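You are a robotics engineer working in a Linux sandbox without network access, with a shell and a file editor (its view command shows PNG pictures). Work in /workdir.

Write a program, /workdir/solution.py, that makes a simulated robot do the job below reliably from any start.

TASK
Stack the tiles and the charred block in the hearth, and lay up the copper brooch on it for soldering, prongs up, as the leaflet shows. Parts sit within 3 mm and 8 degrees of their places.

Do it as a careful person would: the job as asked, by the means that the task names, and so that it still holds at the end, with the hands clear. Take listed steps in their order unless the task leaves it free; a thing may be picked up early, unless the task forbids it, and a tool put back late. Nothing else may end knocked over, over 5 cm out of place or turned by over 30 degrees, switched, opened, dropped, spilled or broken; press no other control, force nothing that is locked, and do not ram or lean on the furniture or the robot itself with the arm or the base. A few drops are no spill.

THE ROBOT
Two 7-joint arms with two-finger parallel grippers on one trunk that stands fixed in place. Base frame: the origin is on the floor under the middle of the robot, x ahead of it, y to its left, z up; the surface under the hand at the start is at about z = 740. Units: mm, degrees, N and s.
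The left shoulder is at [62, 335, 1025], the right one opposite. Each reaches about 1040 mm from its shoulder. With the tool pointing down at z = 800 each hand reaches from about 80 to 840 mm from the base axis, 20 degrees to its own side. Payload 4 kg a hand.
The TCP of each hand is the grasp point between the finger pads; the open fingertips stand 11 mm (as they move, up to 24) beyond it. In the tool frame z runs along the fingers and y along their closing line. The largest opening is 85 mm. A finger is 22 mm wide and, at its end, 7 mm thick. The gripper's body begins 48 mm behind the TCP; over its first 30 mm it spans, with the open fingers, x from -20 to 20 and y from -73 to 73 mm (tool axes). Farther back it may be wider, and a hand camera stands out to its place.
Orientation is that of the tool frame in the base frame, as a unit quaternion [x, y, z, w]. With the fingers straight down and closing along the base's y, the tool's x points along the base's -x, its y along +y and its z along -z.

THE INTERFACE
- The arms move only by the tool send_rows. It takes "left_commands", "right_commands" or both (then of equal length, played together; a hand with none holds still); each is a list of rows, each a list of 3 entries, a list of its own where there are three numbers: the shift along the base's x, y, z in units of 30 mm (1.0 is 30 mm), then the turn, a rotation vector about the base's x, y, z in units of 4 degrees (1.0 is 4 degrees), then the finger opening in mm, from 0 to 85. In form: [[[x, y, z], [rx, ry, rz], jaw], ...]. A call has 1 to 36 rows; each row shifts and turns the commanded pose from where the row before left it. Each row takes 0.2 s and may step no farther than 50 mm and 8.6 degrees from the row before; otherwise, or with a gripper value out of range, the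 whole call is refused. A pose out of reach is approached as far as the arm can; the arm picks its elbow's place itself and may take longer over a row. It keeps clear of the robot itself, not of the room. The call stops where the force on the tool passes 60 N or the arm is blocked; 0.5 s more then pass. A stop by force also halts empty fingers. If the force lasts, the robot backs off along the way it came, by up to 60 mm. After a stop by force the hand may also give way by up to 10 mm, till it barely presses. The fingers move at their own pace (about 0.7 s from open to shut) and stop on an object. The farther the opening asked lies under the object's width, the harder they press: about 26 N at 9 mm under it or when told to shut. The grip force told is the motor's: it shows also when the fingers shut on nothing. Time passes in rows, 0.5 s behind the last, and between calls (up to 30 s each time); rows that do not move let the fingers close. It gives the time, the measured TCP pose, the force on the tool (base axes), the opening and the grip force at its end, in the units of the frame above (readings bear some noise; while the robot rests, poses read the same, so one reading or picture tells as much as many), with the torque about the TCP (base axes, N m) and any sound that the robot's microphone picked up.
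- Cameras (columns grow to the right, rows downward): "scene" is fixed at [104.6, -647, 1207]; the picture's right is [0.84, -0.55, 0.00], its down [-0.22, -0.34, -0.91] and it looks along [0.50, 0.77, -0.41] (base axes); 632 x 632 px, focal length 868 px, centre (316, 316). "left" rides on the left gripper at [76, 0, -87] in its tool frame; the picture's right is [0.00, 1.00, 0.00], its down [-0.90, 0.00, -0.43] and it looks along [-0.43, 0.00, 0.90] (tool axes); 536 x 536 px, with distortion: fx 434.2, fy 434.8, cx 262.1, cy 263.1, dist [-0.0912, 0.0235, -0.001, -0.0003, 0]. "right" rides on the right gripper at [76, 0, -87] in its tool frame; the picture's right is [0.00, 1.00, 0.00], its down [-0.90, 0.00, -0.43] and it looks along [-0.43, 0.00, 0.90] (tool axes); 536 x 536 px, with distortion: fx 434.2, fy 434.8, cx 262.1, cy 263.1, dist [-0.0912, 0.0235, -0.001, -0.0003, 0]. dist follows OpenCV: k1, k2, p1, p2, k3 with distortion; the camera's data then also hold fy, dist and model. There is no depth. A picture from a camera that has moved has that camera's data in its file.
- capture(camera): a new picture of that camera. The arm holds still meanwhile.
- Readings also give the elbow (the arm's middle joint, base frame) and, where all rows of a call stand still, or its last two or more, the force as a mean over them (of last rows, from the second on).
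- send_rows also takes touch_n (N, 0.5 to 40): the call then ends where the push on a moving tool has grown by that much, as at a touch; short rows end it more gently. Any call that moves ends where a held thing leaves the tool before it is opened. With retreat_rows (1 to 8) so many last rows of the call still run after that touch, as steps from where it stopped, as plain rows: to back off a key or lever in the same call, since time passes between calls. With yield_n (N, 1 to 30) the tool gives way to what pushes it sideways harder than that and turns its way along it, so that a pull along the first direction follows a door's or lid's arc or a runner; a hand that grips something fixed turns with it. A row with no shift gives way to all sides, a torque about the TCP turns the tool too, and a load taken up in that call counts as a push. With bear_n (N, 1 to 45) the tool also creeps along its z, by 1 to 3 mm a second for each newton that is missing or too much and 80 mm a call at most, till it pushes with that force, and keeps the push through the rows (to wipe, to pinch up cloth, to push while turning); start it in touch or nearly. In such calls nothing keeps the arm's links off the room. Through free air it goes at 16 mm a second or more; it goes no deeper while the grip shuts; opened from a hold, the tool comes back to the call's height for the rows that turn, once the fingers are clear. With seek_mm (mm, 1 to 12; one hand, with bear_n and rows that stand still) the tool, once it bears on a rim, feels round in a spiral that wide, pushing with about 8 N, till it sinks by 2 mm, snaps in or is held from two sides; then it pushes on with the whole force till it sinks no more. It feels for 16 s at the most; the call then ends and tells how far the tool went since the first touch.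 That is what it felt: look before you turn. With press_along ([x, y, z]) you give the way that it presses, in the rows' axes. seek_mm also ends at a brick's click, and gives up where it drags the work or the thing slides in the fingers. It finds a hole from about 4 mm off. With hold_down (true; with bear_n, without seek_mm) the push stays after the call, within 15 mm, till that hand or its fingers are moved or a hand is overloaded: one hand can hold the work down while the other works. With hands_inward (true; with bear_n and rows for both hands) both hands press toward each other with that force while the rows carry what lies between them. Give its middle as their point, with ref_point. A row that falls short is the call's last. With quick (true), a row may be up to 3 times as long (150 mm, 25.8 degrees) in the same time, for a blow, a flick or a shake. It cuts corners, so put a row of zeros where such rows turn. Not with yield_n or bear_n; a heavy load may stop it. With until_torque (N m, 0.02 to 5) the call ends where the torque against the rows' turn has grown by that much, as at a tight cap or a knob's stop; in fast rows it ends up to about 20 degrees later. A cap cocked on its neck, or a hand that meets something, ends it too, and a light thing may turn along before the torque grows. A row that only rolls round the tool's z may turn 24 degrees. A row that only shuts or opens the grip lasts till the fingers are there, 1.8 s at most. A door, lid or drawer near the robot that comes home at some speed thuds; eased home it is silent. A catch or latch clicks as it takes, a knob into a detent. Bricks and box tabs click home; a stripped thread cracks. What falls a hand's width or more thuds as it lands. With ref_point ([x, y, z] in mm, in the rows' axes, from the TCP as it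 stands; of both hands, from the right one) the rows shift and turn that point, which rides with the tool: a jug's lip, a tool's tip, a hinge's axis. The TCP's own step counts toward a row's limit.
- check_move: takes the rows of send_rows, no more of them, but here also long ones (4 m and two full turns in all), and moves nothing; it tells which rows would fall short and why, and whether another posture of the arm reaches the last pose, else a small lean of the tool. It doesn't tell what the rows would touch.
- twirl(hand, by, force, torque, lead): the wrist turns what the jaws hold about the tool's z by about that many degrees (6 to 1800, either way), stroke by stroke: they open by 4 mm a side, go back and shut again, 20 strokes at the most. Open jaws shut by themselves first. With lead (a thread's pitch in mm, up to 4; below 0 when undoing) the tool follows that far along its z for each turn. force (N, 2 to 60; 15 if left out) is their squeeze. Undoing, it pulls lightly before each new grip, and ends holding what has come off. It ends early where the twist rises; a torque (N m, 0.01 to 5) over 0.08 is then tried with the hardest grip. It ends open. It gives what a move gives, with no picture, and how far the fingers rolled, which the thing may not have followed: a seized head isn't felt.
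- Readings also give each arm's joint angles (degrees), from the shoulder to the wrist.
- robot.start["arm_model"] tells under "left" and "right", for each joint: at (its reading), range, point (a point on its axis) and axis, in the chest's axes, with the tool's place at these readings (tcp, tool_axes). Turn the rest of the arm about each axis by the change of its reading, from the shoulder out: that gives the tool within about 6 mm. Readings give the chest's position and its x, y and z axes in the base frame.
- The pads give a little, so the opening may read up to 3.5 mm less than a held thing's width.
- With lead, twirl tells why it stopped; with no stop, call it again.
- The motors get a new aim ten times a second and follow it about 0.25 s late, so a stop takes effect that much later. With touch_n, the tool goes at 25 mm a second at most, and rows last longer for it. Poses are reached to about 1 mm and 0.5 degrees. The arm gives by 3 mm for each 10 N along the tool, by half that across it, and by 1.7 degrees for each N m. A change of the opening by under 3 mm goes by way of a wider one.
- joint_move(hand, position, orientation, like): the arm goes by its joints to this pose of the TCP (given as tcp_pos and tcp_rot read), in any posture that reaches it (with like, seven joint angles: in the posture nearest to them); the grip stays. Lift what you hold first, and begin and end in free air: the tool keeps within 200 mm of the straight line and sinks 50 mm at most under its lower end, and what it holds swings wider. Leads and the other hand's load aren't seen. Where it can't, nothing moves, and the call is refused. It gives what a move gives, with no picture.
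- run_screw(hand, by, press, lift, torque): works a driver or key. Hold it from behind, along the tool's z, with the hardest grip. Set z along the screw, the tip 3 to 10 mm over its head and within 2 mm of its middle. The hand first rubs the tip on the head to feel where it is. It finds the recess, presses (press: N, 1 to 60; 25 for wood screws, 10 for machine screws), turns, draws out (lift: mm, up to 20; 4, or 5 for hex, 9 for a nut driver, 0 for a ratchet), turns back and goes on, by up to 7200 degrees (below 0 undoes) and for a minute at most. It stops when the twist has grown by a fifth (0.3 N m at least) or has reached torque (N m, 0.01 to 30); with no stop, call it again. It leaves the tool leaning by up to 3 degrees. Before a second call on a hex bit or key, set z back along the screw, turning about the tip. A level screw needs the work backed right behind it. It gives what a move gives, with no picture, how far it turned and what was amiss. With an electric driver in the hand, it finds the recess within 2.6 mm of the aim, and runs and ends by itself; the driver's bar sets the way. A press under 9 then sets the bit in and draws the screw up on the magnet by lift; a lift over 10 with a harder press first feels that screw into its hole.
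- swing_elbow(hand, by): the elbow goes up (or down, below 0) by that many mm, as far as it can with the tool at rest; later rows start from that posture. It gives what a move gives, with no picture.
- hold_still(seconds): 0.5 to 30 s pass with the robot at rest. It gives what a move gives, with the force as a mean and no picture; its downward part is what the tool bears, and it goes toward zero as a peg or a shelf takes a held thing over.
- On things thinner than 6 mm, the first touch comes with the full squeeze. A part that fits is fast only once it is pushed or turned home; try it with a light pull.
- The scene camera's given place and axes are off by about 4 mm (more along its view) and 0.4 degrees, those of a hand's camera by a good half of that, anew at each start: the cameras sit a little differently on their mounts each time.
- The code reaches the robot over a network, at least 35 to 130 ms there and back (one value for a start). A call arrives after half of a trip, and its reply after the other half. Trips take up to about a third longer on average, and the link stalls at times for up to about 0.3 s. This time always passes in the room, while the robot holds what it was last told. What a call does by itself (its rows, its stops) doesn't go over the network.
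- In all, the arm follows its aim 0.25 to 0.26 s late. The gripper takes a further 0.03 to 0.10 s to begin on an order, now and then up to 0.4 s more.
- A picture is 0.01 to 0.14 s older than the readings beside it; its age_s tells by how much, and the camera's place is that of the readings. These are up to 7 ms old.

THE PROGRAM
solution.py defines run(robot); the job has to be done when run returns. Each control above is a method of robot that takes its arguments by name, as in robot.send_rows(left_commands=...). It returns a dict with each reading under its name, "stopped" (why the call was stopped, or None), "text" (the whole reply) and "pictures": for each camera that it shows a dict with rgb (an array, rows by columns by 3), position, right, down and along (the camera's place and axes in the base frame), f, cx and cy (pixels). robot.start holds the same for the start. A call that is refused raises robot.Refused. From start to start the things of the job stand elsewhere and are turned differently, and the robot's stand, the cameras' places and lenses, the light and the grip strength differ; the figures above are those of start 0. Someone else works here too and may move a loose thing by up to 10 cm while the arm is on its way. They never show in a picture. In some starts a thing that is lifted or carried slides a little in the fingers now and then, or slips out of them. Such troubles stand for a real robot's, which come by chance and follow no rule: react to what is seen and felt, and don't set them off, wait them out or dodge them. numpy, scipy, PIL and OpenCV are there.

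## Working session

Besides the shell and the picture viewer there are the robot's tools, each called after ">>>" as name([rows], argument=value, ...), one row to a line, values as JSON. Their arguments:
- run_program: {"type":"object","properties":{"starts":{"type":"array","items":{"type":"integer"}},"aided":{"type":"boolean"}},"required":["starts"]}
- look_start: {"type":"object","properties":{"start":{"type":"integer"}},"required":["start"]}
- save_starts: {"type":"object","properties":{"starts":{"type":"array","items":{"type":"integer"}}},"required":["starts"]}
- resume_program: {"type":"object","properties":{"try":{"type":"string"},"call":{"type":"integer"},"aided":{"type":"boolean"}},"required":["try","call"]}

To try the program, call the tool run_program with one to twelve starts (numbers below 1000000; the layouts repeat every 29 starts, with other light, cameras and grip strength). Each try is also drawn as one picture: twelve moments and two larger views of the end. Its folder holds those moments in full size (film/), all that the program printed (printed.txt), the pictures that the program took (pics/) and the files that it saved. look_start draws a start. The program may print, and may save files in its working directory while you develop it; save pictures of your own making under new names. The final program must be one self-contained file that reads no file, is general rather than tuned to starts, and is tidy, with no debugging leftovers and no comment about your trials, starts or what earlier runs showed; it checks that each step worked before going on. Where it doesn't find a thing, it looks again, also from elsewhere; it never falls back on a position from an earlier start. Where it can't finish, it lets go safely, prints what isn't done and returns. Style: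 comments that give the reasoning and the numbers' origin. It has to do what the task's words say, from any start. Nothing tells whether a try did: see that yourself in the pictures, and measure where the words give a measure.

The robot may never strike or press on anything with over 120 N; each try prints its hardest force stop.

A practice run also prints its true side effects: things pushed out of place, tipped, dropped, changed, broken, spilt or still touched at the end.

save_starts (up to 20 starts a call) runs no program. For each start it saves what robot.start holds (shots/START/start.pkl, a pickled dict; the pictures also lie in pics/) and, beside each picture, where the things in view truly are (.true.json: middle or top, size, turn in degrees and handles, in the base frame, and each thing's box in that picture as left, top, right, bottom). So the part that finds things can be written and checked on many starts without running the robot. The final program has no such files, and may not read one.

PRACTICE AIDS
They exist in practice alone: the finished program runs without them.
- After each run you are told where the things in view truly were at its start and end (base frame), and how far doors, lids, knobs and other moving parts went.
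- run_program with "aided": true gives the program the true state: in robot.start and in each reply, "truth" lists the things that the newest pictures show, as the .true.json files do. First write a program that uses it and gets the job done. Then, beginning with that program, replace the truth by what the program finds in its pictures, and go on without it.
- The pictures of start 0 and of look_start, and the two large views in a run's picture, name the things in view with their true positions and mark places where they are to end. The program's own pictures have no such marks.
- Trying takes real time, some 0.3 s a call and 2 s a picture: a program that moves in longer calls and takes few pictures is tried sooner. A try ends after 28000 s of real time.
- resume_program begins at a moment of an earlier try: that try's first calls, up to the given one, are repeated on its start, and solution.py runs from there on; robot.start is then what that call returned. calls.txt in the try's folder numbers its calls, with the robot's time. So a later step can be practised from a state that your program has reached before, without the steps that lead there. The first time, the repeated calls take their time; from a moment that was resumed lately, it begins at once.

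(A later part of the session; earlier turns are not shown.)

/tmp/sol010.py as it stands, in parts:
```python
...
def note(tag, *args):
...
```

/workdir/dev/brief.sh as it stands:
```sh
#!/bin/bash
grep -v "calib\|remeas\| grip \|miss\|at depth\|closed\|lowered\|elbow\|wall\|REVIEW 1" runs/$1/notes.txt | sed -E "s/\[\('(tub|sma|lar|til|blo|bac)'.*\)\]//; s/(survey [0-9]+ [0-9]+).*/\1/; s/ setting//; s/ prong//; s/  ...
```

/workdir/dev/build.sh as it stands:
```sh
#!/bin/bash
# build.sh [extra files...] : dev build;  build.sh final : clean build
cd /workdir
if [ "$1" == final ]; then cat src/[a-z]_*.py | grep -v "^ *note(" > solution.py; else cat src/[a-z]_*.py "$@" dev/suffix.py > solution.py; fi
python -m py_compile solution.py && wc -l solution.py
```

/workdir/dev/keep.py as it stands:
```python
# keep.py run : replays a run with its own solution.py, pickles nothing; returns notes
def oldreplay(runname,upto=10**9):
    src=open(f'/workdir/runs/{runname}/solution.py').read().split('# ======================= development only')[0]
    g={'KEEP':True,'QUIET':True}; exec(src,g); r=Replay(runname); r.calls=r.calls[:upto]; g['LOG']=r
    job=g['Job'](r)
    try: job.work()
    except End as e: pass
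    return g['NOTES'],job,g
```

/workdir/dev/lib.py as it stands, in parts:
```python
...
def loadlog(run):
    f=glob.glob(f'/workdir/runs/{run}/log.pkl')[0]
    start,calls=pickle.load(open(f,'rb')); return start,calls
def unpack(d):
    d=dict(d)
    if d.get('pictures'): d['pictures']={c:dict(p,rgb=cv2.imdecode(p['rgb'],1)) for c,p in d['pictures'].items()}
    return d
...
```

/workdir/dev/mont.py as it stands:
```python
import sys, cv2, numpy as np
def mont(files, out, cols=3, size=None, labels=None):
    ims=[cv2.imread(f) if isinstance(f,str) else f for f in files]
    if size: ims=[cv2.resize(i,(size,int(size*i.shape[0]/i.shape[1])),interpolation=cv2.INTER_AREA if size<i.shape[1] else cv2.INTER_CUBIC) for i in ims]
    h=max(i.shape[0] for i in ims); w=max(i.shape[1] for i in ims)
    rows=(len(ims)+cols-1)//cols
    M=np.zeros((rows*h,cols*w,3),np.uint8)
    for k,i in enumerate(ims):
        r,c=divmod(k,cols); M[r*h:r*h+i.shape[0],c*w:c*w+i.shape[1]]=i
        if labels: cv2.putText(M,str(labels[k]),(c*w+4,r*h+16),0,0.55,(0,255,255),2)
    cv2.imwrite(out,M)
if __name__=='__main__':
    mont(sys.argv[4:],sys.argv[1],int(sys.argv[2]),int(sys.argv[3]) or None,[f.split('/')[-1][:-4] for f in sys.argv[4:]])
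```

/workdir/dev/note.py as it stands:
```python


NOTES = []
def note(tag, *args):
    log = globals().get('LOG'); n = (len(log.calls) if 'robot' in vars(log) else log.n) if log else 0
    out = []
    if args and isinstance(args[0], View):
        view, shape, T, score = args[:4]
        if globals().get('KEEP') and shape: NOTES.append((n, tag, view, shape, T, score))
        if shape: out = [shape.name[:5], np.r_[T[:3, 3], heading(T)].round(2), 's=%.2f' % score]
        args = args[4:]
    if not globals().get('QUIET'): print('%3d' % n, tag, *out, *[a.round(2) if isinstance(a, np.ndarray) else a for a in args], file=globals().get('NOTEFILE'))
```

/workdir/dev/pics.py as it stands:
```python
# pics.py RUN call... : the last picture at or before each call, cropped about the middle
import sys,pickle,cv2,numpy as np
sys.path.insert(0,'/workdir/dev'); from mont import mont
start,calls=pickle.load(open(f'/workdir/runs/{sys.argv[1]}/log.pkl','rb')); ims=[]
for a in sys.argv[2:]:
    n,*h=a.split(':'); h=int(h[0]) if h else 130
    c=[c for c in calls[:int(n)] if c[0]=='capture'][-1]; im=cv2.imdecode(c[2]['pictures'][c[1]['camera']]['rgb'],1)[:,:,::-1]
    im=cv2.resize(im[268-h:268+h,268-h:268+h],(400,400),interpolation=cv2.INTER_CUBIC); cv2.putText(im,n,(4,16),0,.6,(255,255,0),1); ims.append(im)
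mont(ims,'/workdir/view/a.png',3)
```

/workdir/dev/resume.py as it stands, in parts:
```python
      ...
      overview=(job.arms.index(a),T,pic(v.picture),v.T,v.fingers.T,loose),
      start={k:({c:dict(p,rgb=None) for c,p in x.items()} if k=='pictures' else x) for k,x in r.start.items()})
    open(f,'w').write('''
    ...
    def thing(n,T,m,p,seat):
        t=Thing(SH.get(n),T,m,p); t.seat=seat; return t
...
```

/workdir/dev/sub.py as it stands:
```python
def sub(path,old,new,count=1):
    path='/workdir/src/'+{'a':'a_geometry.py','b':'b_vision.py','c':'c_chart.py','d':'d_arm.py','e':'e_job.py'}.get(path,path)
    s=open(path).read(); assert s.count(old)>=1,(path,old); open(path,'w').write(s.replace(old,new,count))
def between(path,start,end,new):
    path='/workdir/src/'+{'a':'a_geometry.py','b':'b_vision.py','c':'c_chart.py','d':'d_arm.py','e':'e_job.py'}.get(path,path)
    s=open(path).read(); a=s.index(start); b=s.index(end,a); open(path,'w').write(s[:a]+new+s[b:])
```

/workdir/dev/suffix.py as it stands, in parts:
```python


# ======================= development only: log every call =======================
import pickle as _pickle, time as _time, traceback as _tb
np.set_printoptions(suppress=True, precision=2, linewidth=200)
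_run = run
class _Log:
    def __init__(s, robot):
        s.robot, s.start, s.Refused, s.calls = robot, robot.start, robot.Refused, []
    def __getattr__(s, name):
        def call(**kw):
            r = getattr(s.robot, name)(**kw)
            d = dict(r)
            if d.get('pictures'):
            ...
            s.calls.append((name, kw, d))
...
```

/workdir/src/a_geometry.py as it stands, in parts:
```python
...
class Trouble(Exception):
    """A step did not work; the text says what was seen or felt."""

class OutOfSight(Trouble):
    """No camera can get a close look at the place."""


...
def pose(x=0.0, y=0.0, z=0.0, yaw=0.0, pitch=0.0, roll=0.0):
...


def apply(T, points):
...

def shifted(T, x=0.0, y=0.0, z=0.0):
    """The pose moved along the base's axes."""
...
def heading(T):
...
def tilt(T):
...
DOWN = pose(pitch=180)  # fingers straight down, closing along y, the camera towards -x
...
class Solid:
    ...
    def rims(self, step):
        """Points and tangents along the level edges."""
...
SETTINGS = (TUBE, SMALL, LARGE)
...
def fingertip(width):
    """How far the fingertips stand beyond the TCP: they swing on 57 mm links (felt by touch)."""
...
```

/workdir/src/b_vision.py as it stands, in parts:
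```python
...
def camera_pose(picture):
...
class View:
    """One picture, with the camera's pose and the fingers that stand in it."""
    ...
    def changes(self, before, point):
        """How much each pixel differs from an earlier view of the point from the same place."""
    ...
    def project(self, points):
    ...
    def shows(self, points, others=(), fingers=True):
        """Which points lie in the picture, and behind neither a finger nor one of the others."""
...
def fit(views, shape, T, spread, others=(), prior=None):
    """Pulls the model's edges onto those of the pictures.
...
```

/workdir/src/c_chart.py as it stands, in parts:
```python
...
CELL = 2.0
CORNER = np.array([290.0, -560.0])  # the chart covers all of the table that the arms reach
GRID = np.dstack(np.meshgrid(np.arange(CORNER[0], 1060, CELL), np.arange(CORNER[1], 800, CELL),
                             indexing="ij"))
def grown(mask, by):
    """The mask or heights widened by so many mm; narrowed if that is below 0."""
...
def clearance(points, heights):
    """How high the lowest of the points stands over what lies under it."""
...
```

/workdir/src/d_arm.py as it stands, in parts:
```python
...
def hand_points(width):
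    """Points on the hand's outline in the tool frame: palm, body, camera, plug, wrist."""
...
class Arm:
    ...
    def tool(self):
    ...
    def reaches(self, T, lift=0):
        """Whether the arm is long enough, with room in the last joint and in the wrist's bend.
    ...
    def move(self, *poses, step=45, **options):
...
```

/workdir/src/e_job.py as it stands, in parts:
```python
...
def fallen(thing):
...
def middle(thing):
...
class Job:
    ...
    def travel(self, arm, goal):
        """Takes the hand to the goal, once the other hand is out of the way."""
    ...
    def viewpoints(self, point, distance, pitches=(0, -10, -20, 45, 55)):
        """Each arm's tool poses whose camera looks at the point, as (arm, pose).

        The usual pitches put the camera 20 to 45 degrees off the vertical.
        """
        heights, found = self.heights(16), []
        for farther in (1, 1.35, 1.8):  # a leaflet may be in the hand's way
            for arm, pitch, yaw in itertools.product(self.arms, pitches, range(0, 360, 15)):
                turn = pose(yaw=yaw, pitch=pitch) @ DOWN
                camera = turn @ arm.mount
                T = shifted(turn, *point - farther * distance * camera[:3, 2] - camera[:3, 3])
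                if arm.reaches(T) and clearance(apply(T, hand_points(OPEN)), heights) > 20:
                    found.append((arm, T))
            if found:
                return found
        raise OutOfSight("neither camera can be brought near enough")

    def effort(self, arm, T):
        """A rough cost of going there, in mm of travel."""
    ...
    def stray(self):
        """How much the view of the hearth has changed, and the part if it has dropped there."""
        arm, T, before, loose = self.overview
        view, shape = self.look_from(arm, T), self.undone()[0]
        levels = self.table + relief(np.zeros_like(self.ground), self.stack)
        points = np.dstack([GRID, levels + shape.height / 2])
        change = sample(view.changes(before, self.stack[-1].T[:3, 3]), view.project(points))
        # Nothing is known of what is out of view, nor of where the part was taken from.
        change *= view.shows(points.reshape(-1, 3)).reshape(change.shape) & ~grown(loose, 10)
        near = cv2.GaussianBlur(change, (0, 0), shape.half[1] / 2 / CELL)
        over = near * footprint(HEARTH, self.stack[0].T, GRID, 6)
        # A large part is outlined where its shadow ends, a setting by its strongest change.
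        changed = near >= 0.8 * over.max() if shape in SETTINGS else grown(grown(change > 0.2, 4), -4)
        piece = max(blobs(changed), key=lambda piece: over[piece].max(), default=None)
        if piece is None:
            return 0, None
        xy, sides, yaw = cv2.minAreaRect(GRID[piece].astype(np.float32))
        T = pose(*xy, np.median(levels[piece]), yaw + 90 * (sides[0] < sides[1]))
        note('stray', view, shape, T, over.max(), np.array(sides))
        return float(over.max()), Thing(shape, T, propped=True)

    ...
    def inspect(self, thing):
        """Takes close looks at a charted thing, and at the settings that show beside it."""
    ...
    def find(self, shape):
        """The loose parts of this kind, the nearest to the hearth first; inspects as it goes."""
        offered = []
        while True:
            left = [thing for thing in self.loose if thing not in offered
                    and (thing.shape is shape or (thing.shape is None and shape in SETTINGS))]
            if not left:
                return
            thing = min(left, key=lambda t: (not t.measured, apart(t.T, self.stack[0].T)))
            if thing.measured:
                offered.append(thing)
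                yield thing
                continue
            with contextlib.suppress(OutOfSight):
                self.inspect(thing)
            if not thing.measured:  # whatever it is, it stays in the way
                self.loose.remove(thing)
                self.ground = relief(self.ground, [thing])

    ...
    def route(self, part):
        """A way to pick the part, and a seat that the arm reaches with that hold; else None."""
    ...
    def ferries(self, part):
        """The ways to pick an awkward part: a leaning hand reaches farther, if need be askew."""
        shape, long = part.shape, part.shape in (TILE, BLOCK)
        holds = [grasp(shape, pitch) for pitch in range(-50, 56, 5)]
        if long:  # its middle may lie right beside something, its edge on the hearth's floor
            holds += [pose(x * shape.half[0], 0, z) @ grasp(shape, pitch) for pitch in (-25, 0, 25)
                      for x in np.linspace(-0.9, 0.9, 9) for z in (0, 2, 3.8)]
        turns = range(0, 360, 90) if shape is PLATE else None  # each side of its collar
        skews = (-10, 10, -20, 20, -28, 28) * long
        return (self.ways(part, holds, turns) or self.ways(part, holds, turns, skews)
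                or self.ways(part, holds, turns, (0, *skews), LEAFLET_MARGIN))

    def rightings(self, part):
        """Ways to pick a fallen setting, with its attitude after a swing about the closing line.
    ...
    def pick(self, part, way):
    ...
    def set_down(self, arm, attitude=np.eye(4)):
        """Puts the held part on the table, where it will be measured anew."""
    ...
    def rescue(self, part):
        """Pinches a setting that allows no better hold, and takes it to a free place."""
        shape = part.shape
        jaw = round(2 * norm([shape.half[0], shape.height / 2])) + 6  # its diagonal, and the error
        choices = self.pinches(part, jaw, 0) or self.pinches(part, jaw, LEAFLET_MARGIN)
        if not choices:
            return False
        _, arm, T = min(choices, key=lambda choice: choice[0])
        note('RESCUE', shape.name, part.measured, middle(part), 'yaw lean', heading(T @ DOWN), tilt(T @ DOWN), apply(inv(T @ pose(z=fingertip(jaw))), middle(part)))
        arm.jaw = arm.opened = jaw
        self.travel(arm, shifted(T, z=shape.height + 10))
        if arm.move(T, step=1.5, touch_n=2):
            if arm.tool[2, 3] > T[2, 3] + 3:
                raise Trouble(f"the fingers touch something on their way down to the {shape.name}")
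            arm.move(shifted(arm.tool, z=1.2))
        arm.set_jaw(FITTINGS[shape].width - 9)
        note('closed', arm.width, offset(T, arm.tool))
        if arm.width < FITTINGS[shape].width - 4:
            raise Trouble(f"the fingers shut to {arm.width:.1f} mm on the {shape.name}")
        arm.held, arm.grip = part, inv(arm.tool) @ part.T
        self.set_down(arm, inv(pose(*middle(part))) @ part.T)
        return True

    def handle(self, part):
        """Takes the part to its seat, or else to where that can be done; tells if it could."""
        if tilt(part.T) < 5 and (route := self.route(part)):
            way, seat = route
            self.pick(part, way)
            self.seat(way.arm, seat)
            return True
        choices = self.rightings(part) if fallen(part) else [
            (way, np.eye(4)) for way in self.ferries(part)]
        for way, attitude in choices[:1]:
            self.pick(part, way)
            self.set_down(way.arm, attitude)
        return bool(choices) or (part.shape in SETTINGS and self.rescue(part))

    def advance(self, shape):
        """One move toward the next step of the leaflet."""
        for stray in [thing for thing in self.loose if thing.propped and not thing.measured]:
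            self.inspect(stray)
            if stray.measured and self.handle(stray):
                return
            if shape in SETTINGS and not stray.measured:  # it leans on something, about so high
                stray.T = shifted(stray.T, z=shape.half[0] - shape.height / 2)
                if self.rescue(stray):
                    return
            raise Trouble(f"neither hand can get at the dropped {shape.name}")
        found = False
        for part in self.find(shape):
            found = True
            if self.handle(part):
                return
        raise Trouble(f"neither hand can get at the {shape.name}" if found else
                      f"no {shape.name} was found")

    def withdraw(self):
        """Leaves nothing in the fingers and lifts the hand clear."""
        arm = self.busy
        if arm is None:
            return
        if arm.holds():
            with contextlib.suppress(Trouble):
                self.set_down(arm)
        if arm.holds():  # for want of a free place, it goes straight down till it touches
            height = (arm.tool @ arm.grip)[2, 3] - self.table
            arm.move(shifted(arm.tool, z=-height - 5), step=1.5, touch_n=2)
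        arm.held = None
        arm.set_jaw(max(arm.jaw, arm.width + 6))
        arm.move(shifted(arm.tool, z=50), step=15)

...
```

```bash
cd /workdir && cat > /tmp/e1.py <<'E'
exec(open('/workdir/dev/sub.py').read())
sub('e','np.linspace(-0.9, 0.9, 9)','np.linspace(-1, 1, 9)')
sub('e','''        if not choices:
            return False
        _, arm, T = min(choices, key=lambda choice: choice[0])
''','''        if not choices:
            self.drag(part)
            raise Trouble(f"no hold fitted the {shape.name}")
        _, arm, T = min(choices, key=lambda choice: choice[0])
''')
sub('e','''        self.set_down(arm, inv(pose(*middle(part))) @ part.T)
        return True
''','''        self.set_down(arm, inv(pose(*middle(part))) @ part.T)

    def drag(self, part):
        """Presses the shut fingers on a setting and draws it 25 mm into the open, if they fit."""
        heights, choices = self.heights(2, part), []
        crowding = cv2.GaussianBlur(heights, (0, 0), 8 / CELL)
        top = pose(*middle(part)[:2], apply(part.T, part.shape.rims[:, :3])[:, 2].max())
        for arm, yaw, x, y in itertools.product(self.arms, range(0, 360, 30), (-9, 0, 9), (-5, 0, 5)):
            T = top @ pose(yaw=yaw) @ DOWN @ pose(x, y, -fingertip(0))
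            for pull in (apply(pose(yaw=turn), np.array([25, 0, 0])) for turn in range(0, 360, 30)):
                swept = np.vstack([apply(T, hand_points(0)) + share * pull for share in (0, 0.5, 1)])
                if arm.reaches(T, 35) and arm.reaches(shifted(T, *pull)) and clearance(swept, heights) > 1.5:
                    room = clearance(top[None, :3, 3] + pull, crowding)
                    choices.append((np.hypot(x, y) - room + 0.002 * self.effort(arm, T), arm, T, pull))
        if choices:
            _, arm, T, pull = min(choices, key=lambda choice: choice[0])
            note('DRAG', middle(part), T[:3, 3], heading(T @ DOWN), pull)
            arm.jaw = 0
            self.travel(arm, shifted(T, z=12))
            arm.move(shifted(T, z=-4), step=1, touch_n=1.5)
            arm.move(shifted(arm.tool, *pull), step=4, bear_n=3)
            note('dragged', arm.tool[:3, 3], arm.reading[arm.name + '_contact_force'])
            arm.move(shifted(arm.tool, z=40), step=10)
''')
between('e','    def handle(self, part):','    def withdraw(self)','''    def handle(self, part):
        """Takes the part to its seat, or else to where that can be done."""
        if tilt(part.T) < 5 and (route := self.route(part)):
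            way, seat = route
            self.pick(part, way)
            self.seat(way.arm, seat)
            return
        choices = self.rightings(part) if fallen(part) else [
            (way, np.eye(4)) for way in self.ferries(part)]
        if choices:
            way, attitude = choices[0]
            self.pick(part, way)
            self.set_down(way.arm, attitude)
        elif part.shape in SETTINGS:
            self.rescue(part)
        else:
            raise OutOfReach(f"neither hand can get at the {part.shape.name}")

    def advance(self, shape):
        """One move toward the next step of the leaflet; what has dropped on the work goes first."""
        for stray in [thing for thing in self.loose if thing.propped and not thing.measured]:
            self.inspect(stray)
            if stray.measured:
                return self.handle(stray)
            if shape not in SETTINGS:
                raise Trouble(f"it does not show how the dropped {shape.name} lies")
            # It leans on something, so its middle is about half its width above what is under it.
            stray.T = shifted(stray.T, z=shape.half[0] - shape.height / 2)
            return self.rescue(stray)
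        for part in self.find(shape):
            with contextlib.suppress(OutOfReach):  # taking another first may make room
                return self.handle(part)
        raise Trouble(f"no {shape.name} was found within reach")

''')
sub('a','''class OutOfSight(Trouble):
    """No camera can get a close look at the place."""''','''class OutOfReach(Trouble):
    """Neither hand can get there; nothing has been moved."""''')
sub('e','raise OutOfSight(','raise OutOfReach(')
sub('e','suppress(OutOfSight)','suppress(OutOfReach)')
E
python /tmp/e1.py; grep -n "OutOf" src/*.py; sed -i "s/for k,x in r.start.items()})/for k,x in (g['_ST']['start'] if '_ST' in g else r.start).items()})/" dev/resume.py
(timeout 560 python dev/resume.py 018_start15 346 &  timeout 560 python dev/resume.py 019_start40 106; wait); ls runs/01[89]*/state*; sed -n '1,2p;344,347p' runs/018_start15/calls.txt;  wc -l runs/018_start15/calls.txt; sed -n '104,108p' runs/019_start40/calls.txt
```

```text
src/a_geometry.py:33:class OutOfReach(Trouble):
src/e_job.py:213:        raise OutOfReach("neither camera can be brought near enough")
src/e_job.py:417:            with contextlib.suppress(OutOfReach):
src/e_job.py:771:            raise OutOfReach(f"neither hand can get at the {part.shape.name}")
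src/e_job.py:785:            with contextlib.suppress(OutOfReach):  # taking another first may make room
runs/018_start15/state346.py
runs/019_start40/state106.py
1 2.0 s send_rows
2 2.1 s capture
344 587.8 s send_rows
345 589.1 s send_rows
346 590.5 s send_rows
347 590.6 s capture
934 runs/018_start15/calls.txt
104 186.1 s capture
105 187.9 s send_rows
106 189.3 s send_rows
107 191.5 s send_rows
108 193.6 s send_rows
```

```bash
cd /workdir && sed -i 's/"""Neither hand can get there; nothing has been moved."""/"""Neither hand can get to a place."""/' src/a_geometry.py && dev/build.sh dev/note.py runs/018_start15/state346.py
```

```text
1660 solution.py
```

>>> resume_program(try="018_start15", call=735)

```text
start 15: the program ran to its end; ended at 2018 s after 294 calls; force stops 0; side effects: none; picture: runs/020_start15/film.png
truly, at the start (base frame, mm): clay hearth tile middle [464.0, 270.0, 747.0], turned -167.0 degrees; clay hearth tile middle [697.0, 410.0, 747.0], turned -145.0 degrees; pinned charred block middle [754.0, 244.0, 755.0], turned -86.0 degrees; brooch back plate middle [518.0, -196.0, 745.0], turned -19.0 degrees; round tube setting middle [533.0, -51.0, 747.0], turned -109.0 degrees; small prong setting middle [738.0, -70.0, 749.0], turned 0.0 degrees; round tube setting middle [514.0, 113.0, 747.0], turned 28.0 degrees; small prong setting middle [706.0, -91.0, 749.0], turned 163.0 degrees; round tube setting middle [724.0, -133.0, 747.0], turned -4.0 degrees; small prong setting middle [694.0, -177.0, 749.0], turned 84.0 degrees; round tube setting middle [671.0, -135.0, 747.0], turned -115.0 degrees; small prong setting middle [766.0, -156.0, 749.0], turned -41.0 degrees; large prong setting middle [597.0, -223.0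, 753.0], turned -90.0 degrees; link plate middle [570.0, -345.0, 744.0], turned -96.0 degrees; link plate middle [655.0, -336.0, 744.0], turned -85.0 degrees; long pendant plate middle [612.0, -434.0, 745.0], turned -86.0 degrees
truly, at the end (base frame, mm): clay hearth tile middle [659.0, 103.0, 751.0], turned 90.0 degrees; clay hearth tile middle [660.0, 38.0, 751.0], turned 90.0 degrees; pinned charred block middle [660.0, 69.0, 774.0], turned -90.0 degrees; brooch back plate middle [661.0, 68.0, 788.0], turned 90.0 degrees; small prong setting middle [649.0, 39.0, 793.0], turned 157.0 degrees; round tube setting middle [632.0, 57.0, 792.0], turned -21.0 degrees; round tube setting middle [673.0, 40.0, 792.0], turned -40.0 degrees; link plate middle [655.0, -336.0, 744.0], turned -85.0 degrees; link plate middle [570.0, -345.0, 744.0], turned -96.0 degrees; long pendant plate middle [612.0, -434.0, 745.0], turned -86.0 degrees; right end plate middle [725.0, -407.0, 745.0], turned -93.0 degrees
Looking again, since no hold fitted the small prong setting.
Looking again, since no hold fitted the small prong setting.
Looking again, since no hold fitted the small prong setting.
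Looking again, since no small prong setting was found within reach.
Looking again, since the fingers shut to 3.2 mm on the small prong setting.
Looking again, since no hold fitted the small prong setting.
Looking again, since no small prong setting was found within reach.
Looking again, since the fingers shut to 2.7 mm on the small prong setting.
Not done: small prong setting, large prong setting
calls 294 pictures 101 cpu 211
```

```bash
cd /workdir && dev/brief.sh 020_start15 | head -50; python dev/pics.py 020_start15 $(grep " stray " runs/020_start15/notes.txt | awk '{print $1}' | head -6)
```

```text
 6 stray small [698. 42. 761.05 90. ] s=0.35 [8. 8.]
 24 survey 3 3
 35 identify small [697.89 42.02 760.19 141.83] s=0.66 3 TILT 3 PROPPED
 35 TROUBLE no hold fitted the small
 43 stray small [696. 40. 761.05 180. ] s=0.39 [4. 8.]
 60 survey 3 3
 71 identify small [ 697.95 41.99 759.85 -128.69] s=0.67 3 TILT 2 PROPPED
 71 TROUBLE no hold fitted the small
 79 stray small [696.9 42.7 761.05 71.57] s=0.35 [13.28 8.85]
 98 survey 3 3
109 identify small [697.87 42.03 759.96 140.67] s=0.68 3 TILT 2 PROPPED
109 TROUBLE no hold fitted the small
117 stray small [697.6 43.2 761.05 63.43] s=0.33 [14.31 8.94]
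134 survey 2 3
136 identify small [ 766.25 -155.84 740.52 49.73] s=0.90 1 
136 PICK small right [ 766.25 -155.84] 180 lean 10 0
144 SEAT small right
162 identify large [ 596.42 -223.18 740.5 0.29] s=1.11 1 
162 TROUBLE no small was found within reach
166 stray small [587.11 -6.94 740.55 119.74] s=0.28 [ 3.47 20.59]
184 survey 2 2
192 identify small [591.67 -14.92 753.29 163.05] s=0.21 3 TILT 152 PROPPED
192 RESCUE small False [587.11 -6.94 746.55] yaw lean 180.0 0.0 [4. 0. 1.]
196 TROUBLE the fingers shut to 3.2 mm on the small
203 stray small [695. 44. 761.05 90. ] s=0.13 [16. 14.]
221 survey 2 2
230 identify small [697.09 40.39 761.23 141.99] s=0.65 3 TILT 2 PROPPED
230 TROUBLE no hold fitted the small
237 stray small [588.15 -8.91 740.55 120.96] s=0.25 [ 3.43 16.12]
255 survey 1 2
258 identify large [ 597.03 -223.14 740.51 0.04] s=0.99 1 
258 TROUBLE no small was found within reach
262 stray small [587.77 -8.15 740.55 123.69] s=0.28 [ 3.88 17.75]
280 survey 2 2
288 identify small [594.83 -9.93 747.59 179.66] s=0.34 3 TILT 101 PROPPED
288 RESCUE small False [587.77 -8.15 746.55] yaw lean 165.0 0.0 [4. 0. 1.]
292 TROUBLE the fingers shut to 2.7 mm on the small
```

View /workdir/view/a.png

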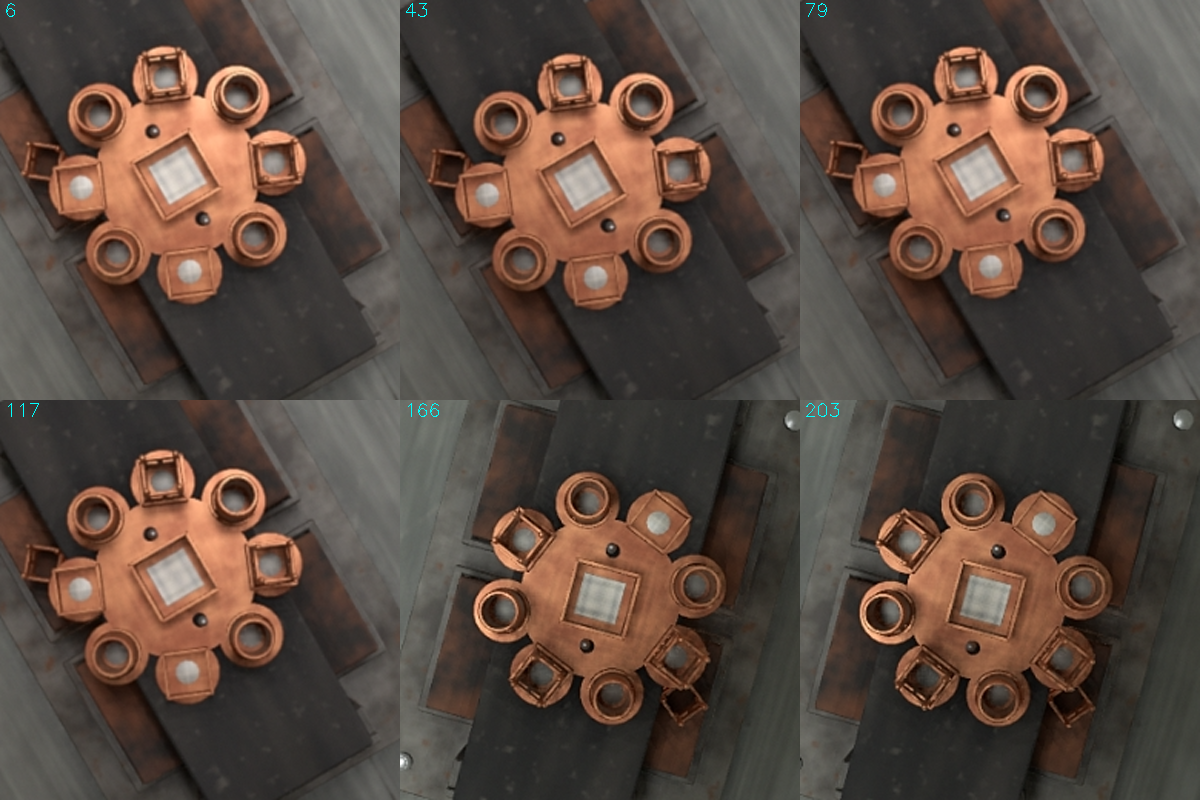

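```bash
cd /workdir && cat > /tmp/t15.py <<'E'
exec(open('/workdir/dev/lib.py').read())
exec(open('/workdir/runs/018_start15/state346.py').read())
class R: start=_ST['start']; Refused=Exception
job=Job(R); part=[t for t in job.loose if t.propped][0]; print(middle(part))
h=job.heights(2,part); i,j=np.round((middle(part)[:2]-CORNER)/CELL).astype(int)
np.set_printoptions(linewidth=250); print(GRID[i,j-10:j+11,1]); 
for a in range(i-8,i+10): print(GRID[a,0,0],h[a,j-10:j+11].round().astype(int))
top = pose(*middle(part)[:2], apply(part.T, part.shape.rims[:, :3])[:, 2].max()); print(top[:3,3]-(0,0,740))
res=[]
for yaw,lean,x,y in itertools.product(range(0,360,30),(0,-15,15),(-9,0,9),(-5,0,5)):
    T = top @ pose(yaw=yaw,pitch=lean) @ DOWN @ pose(x, y, -fingertip(0))
    res.append((round(clearance(apply(T,hand_points(0)),h),1),yaw,lean,x,y,[a.reaches(T,35) for a in job.arms]))
print(*sorted(res,reverse=True)[:14],sep='\n')
E
timeout 200 python /tmp/t15.py; cat /tmp/t6.py
```

```text
[698.13  41.46 768.54]
[22. 24. 26. 28. 30. 32. 34. 36. 38. 40. 42. 44. 46. 48. 50. 52. 54. 56. 58. 60. 62.]
682.0 [44 44 44 45 45 49 49 59 59 49 49 49 49 49 49 49 49 49 49 49 49]
684.0 [44 44 44 44 45 45 45 45 45 46 46 46 46 49 49 49 49 49 49 49 49]
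686.0 [44 44 44 44 44 44 44 44 44 46 46 46 49 49 49 49 49 49 49 49 49]
688.0 [44 44 44 44 44 44 44 44 44 44 46 46 49 49 49 49 49 49 49 49 49]
690.0 [44 44 44 44 44 44 44 44 44 44 44 49 49 49 49 49 49 49 49 49 49]
692.0 [20 20 20 20 20 20 20 20 20 20 20 49 49 49 49 49 49 49 49 49 49]
694.0 [20 20 20 20 20 20 20 20 20 20 20 45 49 49 49 49 49 49 49 49 49]
696.0 [20 20 20 20 20 20 20 20 20 20 20 45 45 45 49 49 49 49 49 49 49]
698.0 [20 20 20 20 20 20 20 20 20 20 20 45 45 45 45 45 49 49 49 49 49]
700.0 [20 20 20 20 20 20 20 20 20 20 20 20 45 45 45 45 45 45 49 49 45]
702.0 [20 20 20 20 20 20 20 20 20 20 20 20 20 20 20 20 20 20 20 20 20]
704.0 [20 20 20 20 20 20 20 20 20 20 20 20 20 20 20 20 20 20 20 20 20]
706.0 [20 20 20 20 20 20 20 20 20 20 20 20 20 20 20 20 20 20 20 20 20]
708.0 [20 20 20 20 20 20 20 20 20 20 20 20 20 20 20 20 20 20 20 20 20]
710.0 [20 20 20 20 20 20 20 20 20 20 20 20 20 20 20 20 20 20 20 20 20]
712.0 [9 9 9 9 9 9 9 9 9 9 9 9 9 9 9 9 9 9 9 9 9]
714.0 [9 9 9 9 9 9 9 9 9 9 9 9 9 9 9 9 9 9 9 9 9]
716.0 [9 9 9 9 9 9 9 9 9 9 9 9 9 9 9 9 9 9 9 9 9]
[698.13  41.46  37.09]
(np.float64(-5.0), 330, 15, -9, -5, [np.False_, np.False_])
(np.float64(-5.0), 150, -15, 9, 5, [np.False_, np.False_])
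(np.float64(-5.4), 330, 0, -9, -5, [np.False_, np.False_])
(np.float64(-5.4), 150, 0, 9, 5, [True, np.False_])
(np.float64(-5.5), 210, -15, 0, 5, [np.False_, np.False_])
(np.float64(-5.5), 30, 15, 0, -5, [np.False_, np.False_])
(np.float64(-6.0), 330, -15, -9, -5, [np.False_, True])
(np.float64(-6.0), 150, 15, 9, 5, [True, True])
(np.float64(-6.5), 210, 0, 0, 5, [True, np.False_])
(np.float64(-6.5), 30, 0, 0, -5, [True, np.False_])
(np.float64(-7.5), 240, 15, 0, 5, [True, True])
(np.float64(-7.5), 60, -15, 0, -5, [True, np.False_])
(np.float64(-7.7), 330, 15, -9, 5, [np.False_, np.False_])
(np.float64(-7.7), 330, 15, -9, 0, [np.False_, np.False_])
exec(open('/workdir/dev/straylib.py').read())
ims=[]
for c in harvest(sys.argv[1]):
    if c['n'] not in eval(sys.argv[2]): continue
    b,v=unview(c['before']),unview(c['views'][0]); ch=v.changes(b,c['stack'][-1][1][:3,3]); u=v.project(c['stack'][0][1][:3,3]+(0,0,45)).astype(int)
    sl=np.s_[max(0,u[1]-130):u[1]+130,max(0,u[0]-130):u[0]+130]
    ims+=[b.rgb.astype(np.uint8)[sl][:,:,::-1].copy(),v.rgb.astype(np.uint8)[sl][:,:,::-1].copy(),cv2.applyColorMap(np.clip(ch*600,0,255).astype(np.uint8),cv2.COLORMAP_TURBO)[sl].copy()]
    cv2.putText(ims[-2],str(c['n']),(5,20),0,.6,(0,255,255),2)
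print([c['n'] for c in harvest(sys.argv[1])])
mont(ims,'view/a.png',6,260)
```

```bash
cd /workdir && cat > /tmp/e1.py <<'E'
exec(open('/workdir/dev/sub.py').read())
between('e','''        heights, choices = self.heights(2, part), []
        crowding''','''        if choices:
            _, arm, T, pull''','''        heights, hand, choices = self.heights(2, part), hand_points(0), []
        crowding = cv2.GaussianBlur(heights, (0, 0), 8 / CELL)
        outline = apply(part.T, part.shape.rims[:, :3])
        crown = outline[outline[:, 2] > outline[:, 2].max() - 1]
        pulls = [25 * pose(yaw=turn)[:3, 0] for turn in range(0, 360, 30)]
        for point, yaw, x, y in itertools.product(crown[::1 + len(crown) // 8], range(0, 360, 30),
                                                  (-8, 0, 8), (-4, 0, 4)):
            T = pose(*point, yaw) @ DOWN @ pose(x, y, -fingertip(0))
            if clearance(apply(T, hand), heights) < 1:
                continue
            for arm, pull in itertools.product(self.arms, pulls):
                swept = np.vstack([apply(T, hand) + share * pull for share in (0.3, 0.6, 1)])
                if (arm.reaches(T, lift=35) and arm.reaches(shifted(T, *pull))
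                        and clearance(swept, heights) > 1):
                    room = clearance(middle(part)[None] + pull, crowding)
                    choices.append((norm(T[:2, 3] - middle(part)[:2]) - room, arm, T, pull))
''')
E
python /tmp/e1.py; cat > /tmp/t15.py <<'E'
exec(open('/workdir/dev/lib.py').read())
exec(open('/workdir/runs/018_start15/state346.py').read())
class R: start=_ST['start']; Refused=Exception
job=Job(R); part=[t for t in job.loose if t.propped][0]; t=time.time()
try: job.drag(part)
except Exception as e: print(repr(e)[:80],time.time()-t)
E
timeout 200 python /tmp/t15.py; timeout 500 python /tmp/t6.py 020_start15 "range(160,166)"
```

```text
  0 DRAG [698.13  41.46 768.54] [708.17  34.48 800.96] 150.0 [12.5  21.65  0.  ]
AttributeError("type object 'R' has no attribute 'send_rows'") 0.1845259666442871Traceback (most recent call last):
  File "/tmp/t6.py", line 3, in <module>
    for c in harvest(sys.argv[1]):
             ~~~~~~~^^^^^^^^^^^^^
  File "<string>", line 26, in harvest
  File "<string>", line 1586, in work
  File "<string>", line 1006, in survey
  File "<string>", line 19, in _strays
KeyError: 'loose'
```

View /workdir/view/a.png

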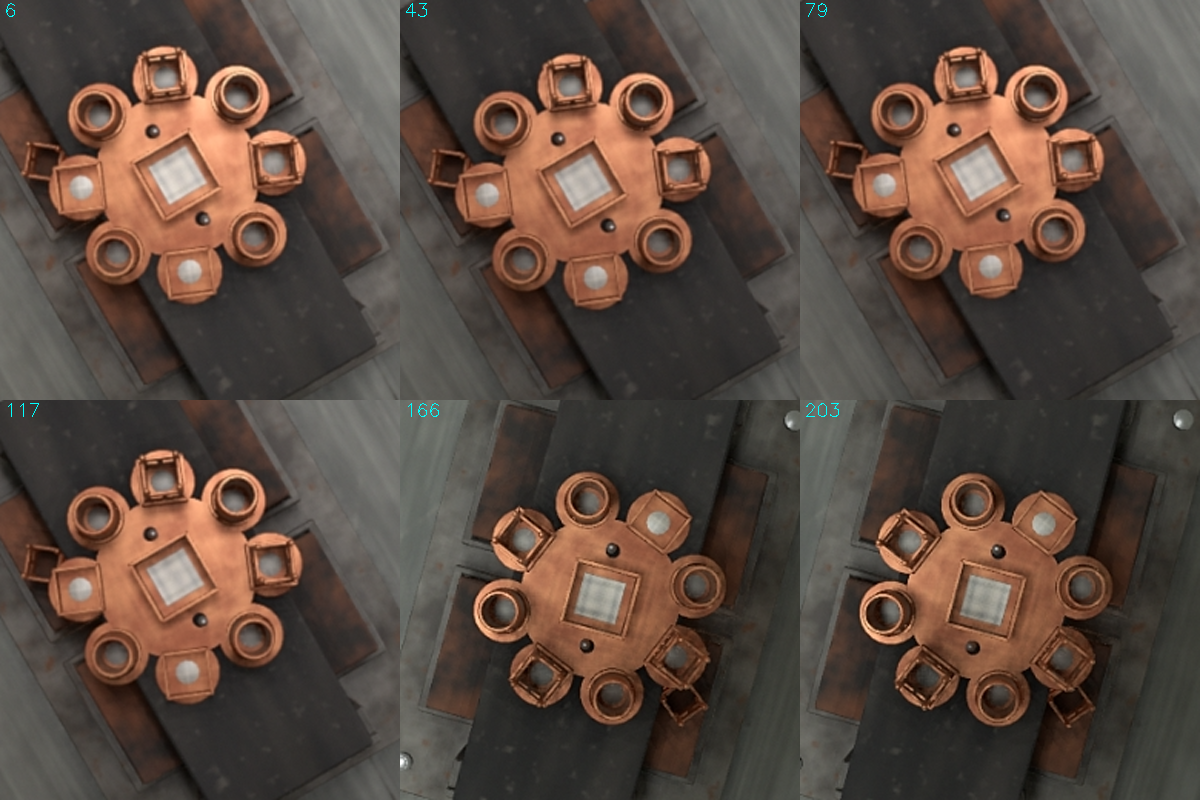

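```bash
cd /workdir && cat > /tmp/e1.py <<'E'
exec(open('/workdir/dev/sub.py').read())
sub('e','''        for point, yaw, x, y in itertools.product(crown[::1 + len(crown) // 8], range(0, 360, 30),
                                                  (-8, 0, 8), (-4, 0, 4)):
            T = pose(*point, yaw) @ DOWN @ pose(x, y, -fingertip(0))
''','''        for point, yaw, lean, x, y in itertools.product(
                crown[::1 + len(crown) // 8], range(0, 360, 30), (0, -15, 15), (-8, 0, 8), (-4, 0, 4)):
            T = pose(*point, yaw, lean) @ DOWN @ pose(x, y, -fingertip(0))
''')
sub('e','pulls = [25 *','pulls = [20 *'); sub('e','draws it 25 mm','draws it 20 mm'); sub('e','(0, 0), 8 / CELL)','(0, 0), 15 / CELL)')
sub('e','choices.append((norm(T[:2, 3] - middle(part)[:2]) - room, arm, T, pull))','choices.append((np.hypot(x, y) / 4 + abs(lean) / 10 - room, arm, T, pull))')
sub('e',"note('DRAG', middle(part), T[:3, 3], heading(T @ DOWN), pull)","note('DRAG', middle(part), arm.name, (T @ pose(z=fingertip(0)))[:3, 3], heading(T @ DOWN), tilt(T @ DOWN), pull)")
E
python /tmp/e1.py; timeout 200 python /tmp/t15.py; cat > /tmp/t16.py <<'E'
exec(open('/workdir/dev/lib.py').read())
start,calls=loadlog(sys.argv[1]); ims=[]
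def view(n):
    c=[c for c in calls[:n] if c[0]=='capture'][-1]; p=unpack(c[2])['pictures'][c[1]['camera']]; return View(p,camera_pose(p),None)
b,v=view(int(sys.argv[2])),view(int(sys.argv[3])); ch=v.changes(b,np.array(eval(sys.argv[4])))
ims=[b.rgb.astype(np.uint8)[:,:,::-1].copy(),v.rgb.astype(np.uint8)[:,:,::-1].copy(),cv2.applyColorMap(np.clip(ch*600,0,255).astype(np.uint8),cv2.COLORMAP_TURBO)]
u=v.project(np.array(eval(sys.argv[5]),float)).astype(int); cv2.circle(ims[1],tuple(u.tolist()),14,(0,255,255),1)
mont(ims,'view/a.png',3,400)
E
grep -n "REVIEW" runs/020_start15/notes.txt; timeout 100 python /tmp/t16.py 020_start15 160 166 "(690,56,786.)" "(587,-7,749)"
```

```text
  0 DRAG [698.13  41.46 768.54] left [710.88  38.28 778.97] 150.0 14.999999999999996 [20.  0.  0.]
AttributeError("type object 'R' has no attribute 'send_rows'") 0.4431772232055664
50:158 REVIEW 1
```

View /workdir/view/a.png

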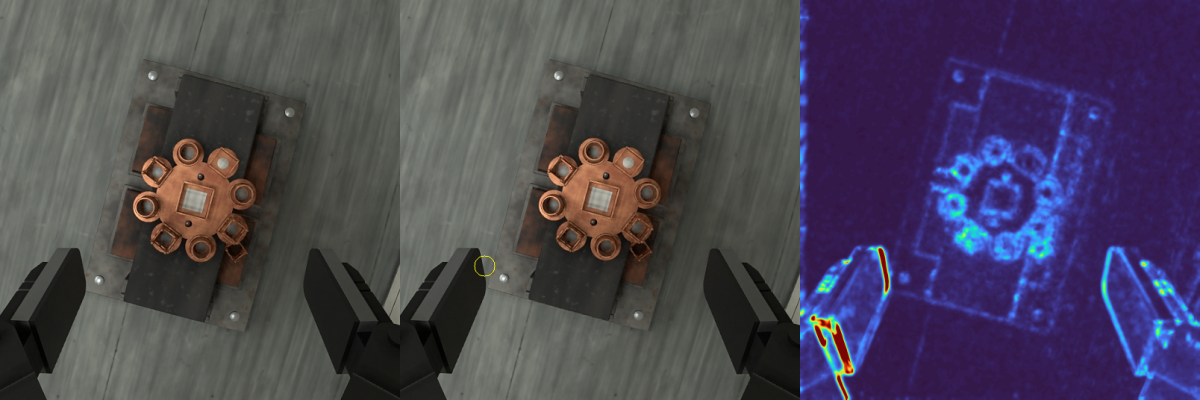

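```bash
cd /workdir && cat > /tmp/e1.py <<'E'
exec(open('/workdir/dev/sub.py').read())
sub('e','''        change *= view.shows(points.reshape(-1, 3)).reshape(change.shape) & ~grown(loose, 10)
''','''        change *= ~grown(loose | ~view.shows(points.reshape(-1, 3)).reshape(loose.shape), 8)
''')
E
python /tmp/e1.py; dev/build.sh dev/note.py runs/018_start15/state346.py
```

```text
1666 solution.py
```

>>> resume_program(try="018_start15", call=735)

```text
start 15: the program ran to its end; ended at 1789 s after 231 calls; force stops 0; side effects: none; picture: runs/021_start15/film.png
truly, at the start (base frame, mm): clay hearth tile middle [464.0, 270.0, 747.0], turned -167.0 degrees; clay hearth tile middle [697.0, 410.0, 747.0], turned -145.0 degrees; pinned charred block middle [754.0, 244.0, 755.0], turned -86.0 degrees; brooch back plate middle [518.0, -196.0, 745.0], turned -19.0 degrees; round tube setting middle [533.0, -51.0, 747.0], turned -109.0 degrees; small prong setting middle [738.0, -70.0, 749.0], turned 0.0 degrees; round tube setting middle [514.0, 113.0, 747.0], turned 28.0 degrees; small prong setting middle [706.0, -91.0, 749.0], turned 163.0 degrees; round tube setting middle [724.0, -133.0, 747.0], turned -4.0 degrees; small prong setting middle [694.0, -177.0, 749.0], turned 84.0 degrees; round tube setting middle [671.0, -135.0, 747.0], turned -115.0 degrees; small prong setting middle [766.0, -156.0, 749.0], turned -41.0 degrees; large prong setting middle [597.0, -223.0, 753.0], turned -90.0 degrees; link plate middle [570.0, -345.0, 744.0], turned -96.0 degrees; link plate middle [655.0, -336.0, 744.0], turned -85.0 degrees; long pendant plate middle [612.0, -434.0, 745.0], turned -86.0 degrees
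truly, at the end (base frame, mm): clay hearth tile middle [659.0, 103.0, 751.0], turned 90.0 degrees; clay hearth tile middle [660.0, 38.0, 751.0], turned 90.0 degrees; pinned charred block middle [659.0, 69.0, 774.0], turned -90.0 degrees; brooch back plate middle [659.0, 68.0, 788.0], turned 89.0 degrees; round tube setting middle [687.0, 79.0, 792.0], turned 154.0 degrees; small prong setting middle [646.0, 40.0, 793.0], turned 156.0 degrees; round tube setting middle [648.0, 97.0, 792.0], turned -8.0 degrees; small prong setting middle [630.0, 80.0, 793.0], turned 156.0 degrees; round tube setting middle [630.0, 57.0, 792.0], turned -22.0 degrees; small prong setting middle [687.0, 55.0, 793.0], turned 68.0 degrees; round tube setting middle [670.0, 39.0, 792.0], turned -41.0 degrees; small prong setting middle [671.0, 96.0, 793.0], turned -24.0 degrees; large prong setting middle [658.0, 68.0, 798.0], turned -1.0 degrees; brooch leaflet middle [930.0, 19.0, 873.0], turned -95.0 degrees; link plate middle [655.0, -336.0, 744.0], turned -85.0 degrees; link plate middle [570.0, -345.0, 744.0], turned -96.0 degrees
Looking again, since no hold fitted the small prong setting.
Looking again, since no hold fitted the small prong setting.
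calls 231 pictures 68 cpu 84
```

```bash
cd /workdir && dev/brief.sh 021_start15 | head -40; dev/build.sh dev/note.py runs/019_start40/state106.py <(echo "del STEPS[3:]")
```

```text
 6 stray small [698. 41. 761.05 45. ] s=0.38 [9.9 7.07]
 24 survey 3 3
 35 identify small [697.88 41.67 760.26 50.52] s=0.67 3 TILT 2 PROPPED
 35 DRAG [697.81 41.45 768.55] left [707.69 35.23 778.98] 119.99999999999999 15.000000000000018 [20. 0. 0.]
 43 dragged [724.91 41.73 796.44] [0.4, 0.0, -0.7]
 44 TROUBLE no hold fitted the small
 48 stray small [699. 38. 761.05 180. ] s=0.47 [4. 6.]
 65 survey 4 3
 76 identify small [ 699.52 40.37 760.22 -122.99] s=0.67 3 TILT 4 PROPPED
 76 DRAG [699.52 39.76 768.49] left [715.11 40.73 778.95] 0.0 15.000000000000018 [20. 0. 0.]
 84 dragged [729.76 41.15 796.4 ] [-0.2, 0.3, 0.4]
 85 TROUBLE no hold fitted the small
 90 stray small [742. 47. 740.55 90. ] s=0.19 [22. 20.]
109 survey 3 3
111 identify small [751.81 48.44 746.55 168.08] s=0.87 1 TILT 90 
111 RESCUE small True [744.96 43.77 746.55] yaw lean -165.00000000000003 20.00000000000001 [-8. 0. -3.]
117 SET DOWN [772.85 32.67 746.55]
124 identify small [776.39 30.77 746.52 -2.14] s=1.04 1 TILT 90 
124 PICK small left [776.39 30.77] 180 lean 28 0
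134 SET DOWN [793.41 30.06 744.39]
143 identify small [793.1 31.43 740.52 105.2 ] s=1.10 1 
143 PICK small left [793.1 31.43] 270 lean 20 0
151 SEAT small left
170 identify small [ 765.41 -155.12 740.52 49.46] s=0.74 1 
175 identify small [ 765.45 -155.21 740.44 49.23] s=0.69 2 
178 identify small [ 765.36 -155.66 739.78 49.07] s=0.87 3 
178 PICK small right [ 765.36 -155.66] 270 lean 15 0
189 SEAT small right
209 identify large [ 596.57 -223.15 740.52 -0.31] s=1.14 1 
209 PICK large right [ 596.57 -223.15] 270 lean 5 0
214 SEAT large right
1667 solution.py
```

>>> resume_program(try="019_start40", call=106)

```text
start 40: the program ran to its end; ended at 383 s after 130 calls; force stops 0; side effects: none; picture: runs/022_start40/film.png
truly, at the start (base frame, mm): clay hearth tile middle [406.0, -23.0, 747.0], turned 106.0 degrees; clay hearth tile middle [587.0, 166.0, 747.0], turned 14.0 degrees; pinned charred block middle [712.0, 245.0, 755.0], turned -82.0 degrees; brooch back plate middle [625.0, -220.0, 745.0], turned -175.0 degrees; round tube setting middle [422.0, -293.0, 747.0], turned 38.0 degrees; small prong setting middle [527.0, -194.0, 749.0], turned -135.0 degrees; round tube setting middle [710.0, -106.0, 747.0], turned 135.0 degrees; small prong setting middle [440.0, -233.0, 749.0], turned 146.0 degrees; round tube setting middle [686.0, -345.0, 747.0], turned -162.0 degrees; small prong setting middle [542.0, -337.0, 749.0], turned -80.0 degrees; round tube setting middle [498.0, -242.0, 747.0], turned -66.0 degrees; small prong setting middle [821.0, -278.0, 749.0], turned 109.0 degrees; large prong setting middle [727.0, 16.0, 753.0], turned 81.0 degrees; link plate middle [520.0, -445.0, 744.0], turned -96.0 degrees;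 link plate middle [605.0, -436.0, 744.0], turned -85.0 degrees; long pendant plate middle [562.0, -534.0, 745.0], turned -86.0 degrees
truly, at the end (base frame, mm): clay hearth tile middle [610.0, -63.0, 751.0], turned 90.0 degrees; clay hearth tile middle [610.0, 2.0, 751.0], turned 90.0 degrees; pinned charred block middle [610.0, -29.0, 774.0], turned -90.0 degrees; brooch back plate middle [625.0, -220.0, 745.0], turned -175.0 degrees; round tube setting middle [422.0, -293.0, 747.0], turned 38.0 degrees; small prong setting middle [527.0, -194.0, 749.0], turned -135.0 degrees; round tube setting middle [710.0, -106.0, 747.0], turned 135.0 degrees; small prong setting middle [440.0, -233.0, 749.0], turned 146.0 degrees; round tube setting middle [686.0, -345.0, 747.0], turned -162.0 degrees; small prong setting middle [542.0, -337.0, 749.0], turned -80.0 degrees; round tube setting middle [498.0, -242.0, 747.0], turned -66.0 degrees; small prong setting middle [821.0, -278.0, 749.0], turned 109.0 degrees; large prong setting middle [727.0, 16.0, 753.0], turned 81.0 degrees; brooch leaflet middle [882.0, 31.0, 873.0], turned -92.0 degrees; link plate middle [520.0, -445.0, 744.0], turned -96.0 degrees; long pendant plate middle [562.0, -534.0, 745.0], turned -86.0 degrees
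calls 130 pictures 44 cpu 11
```

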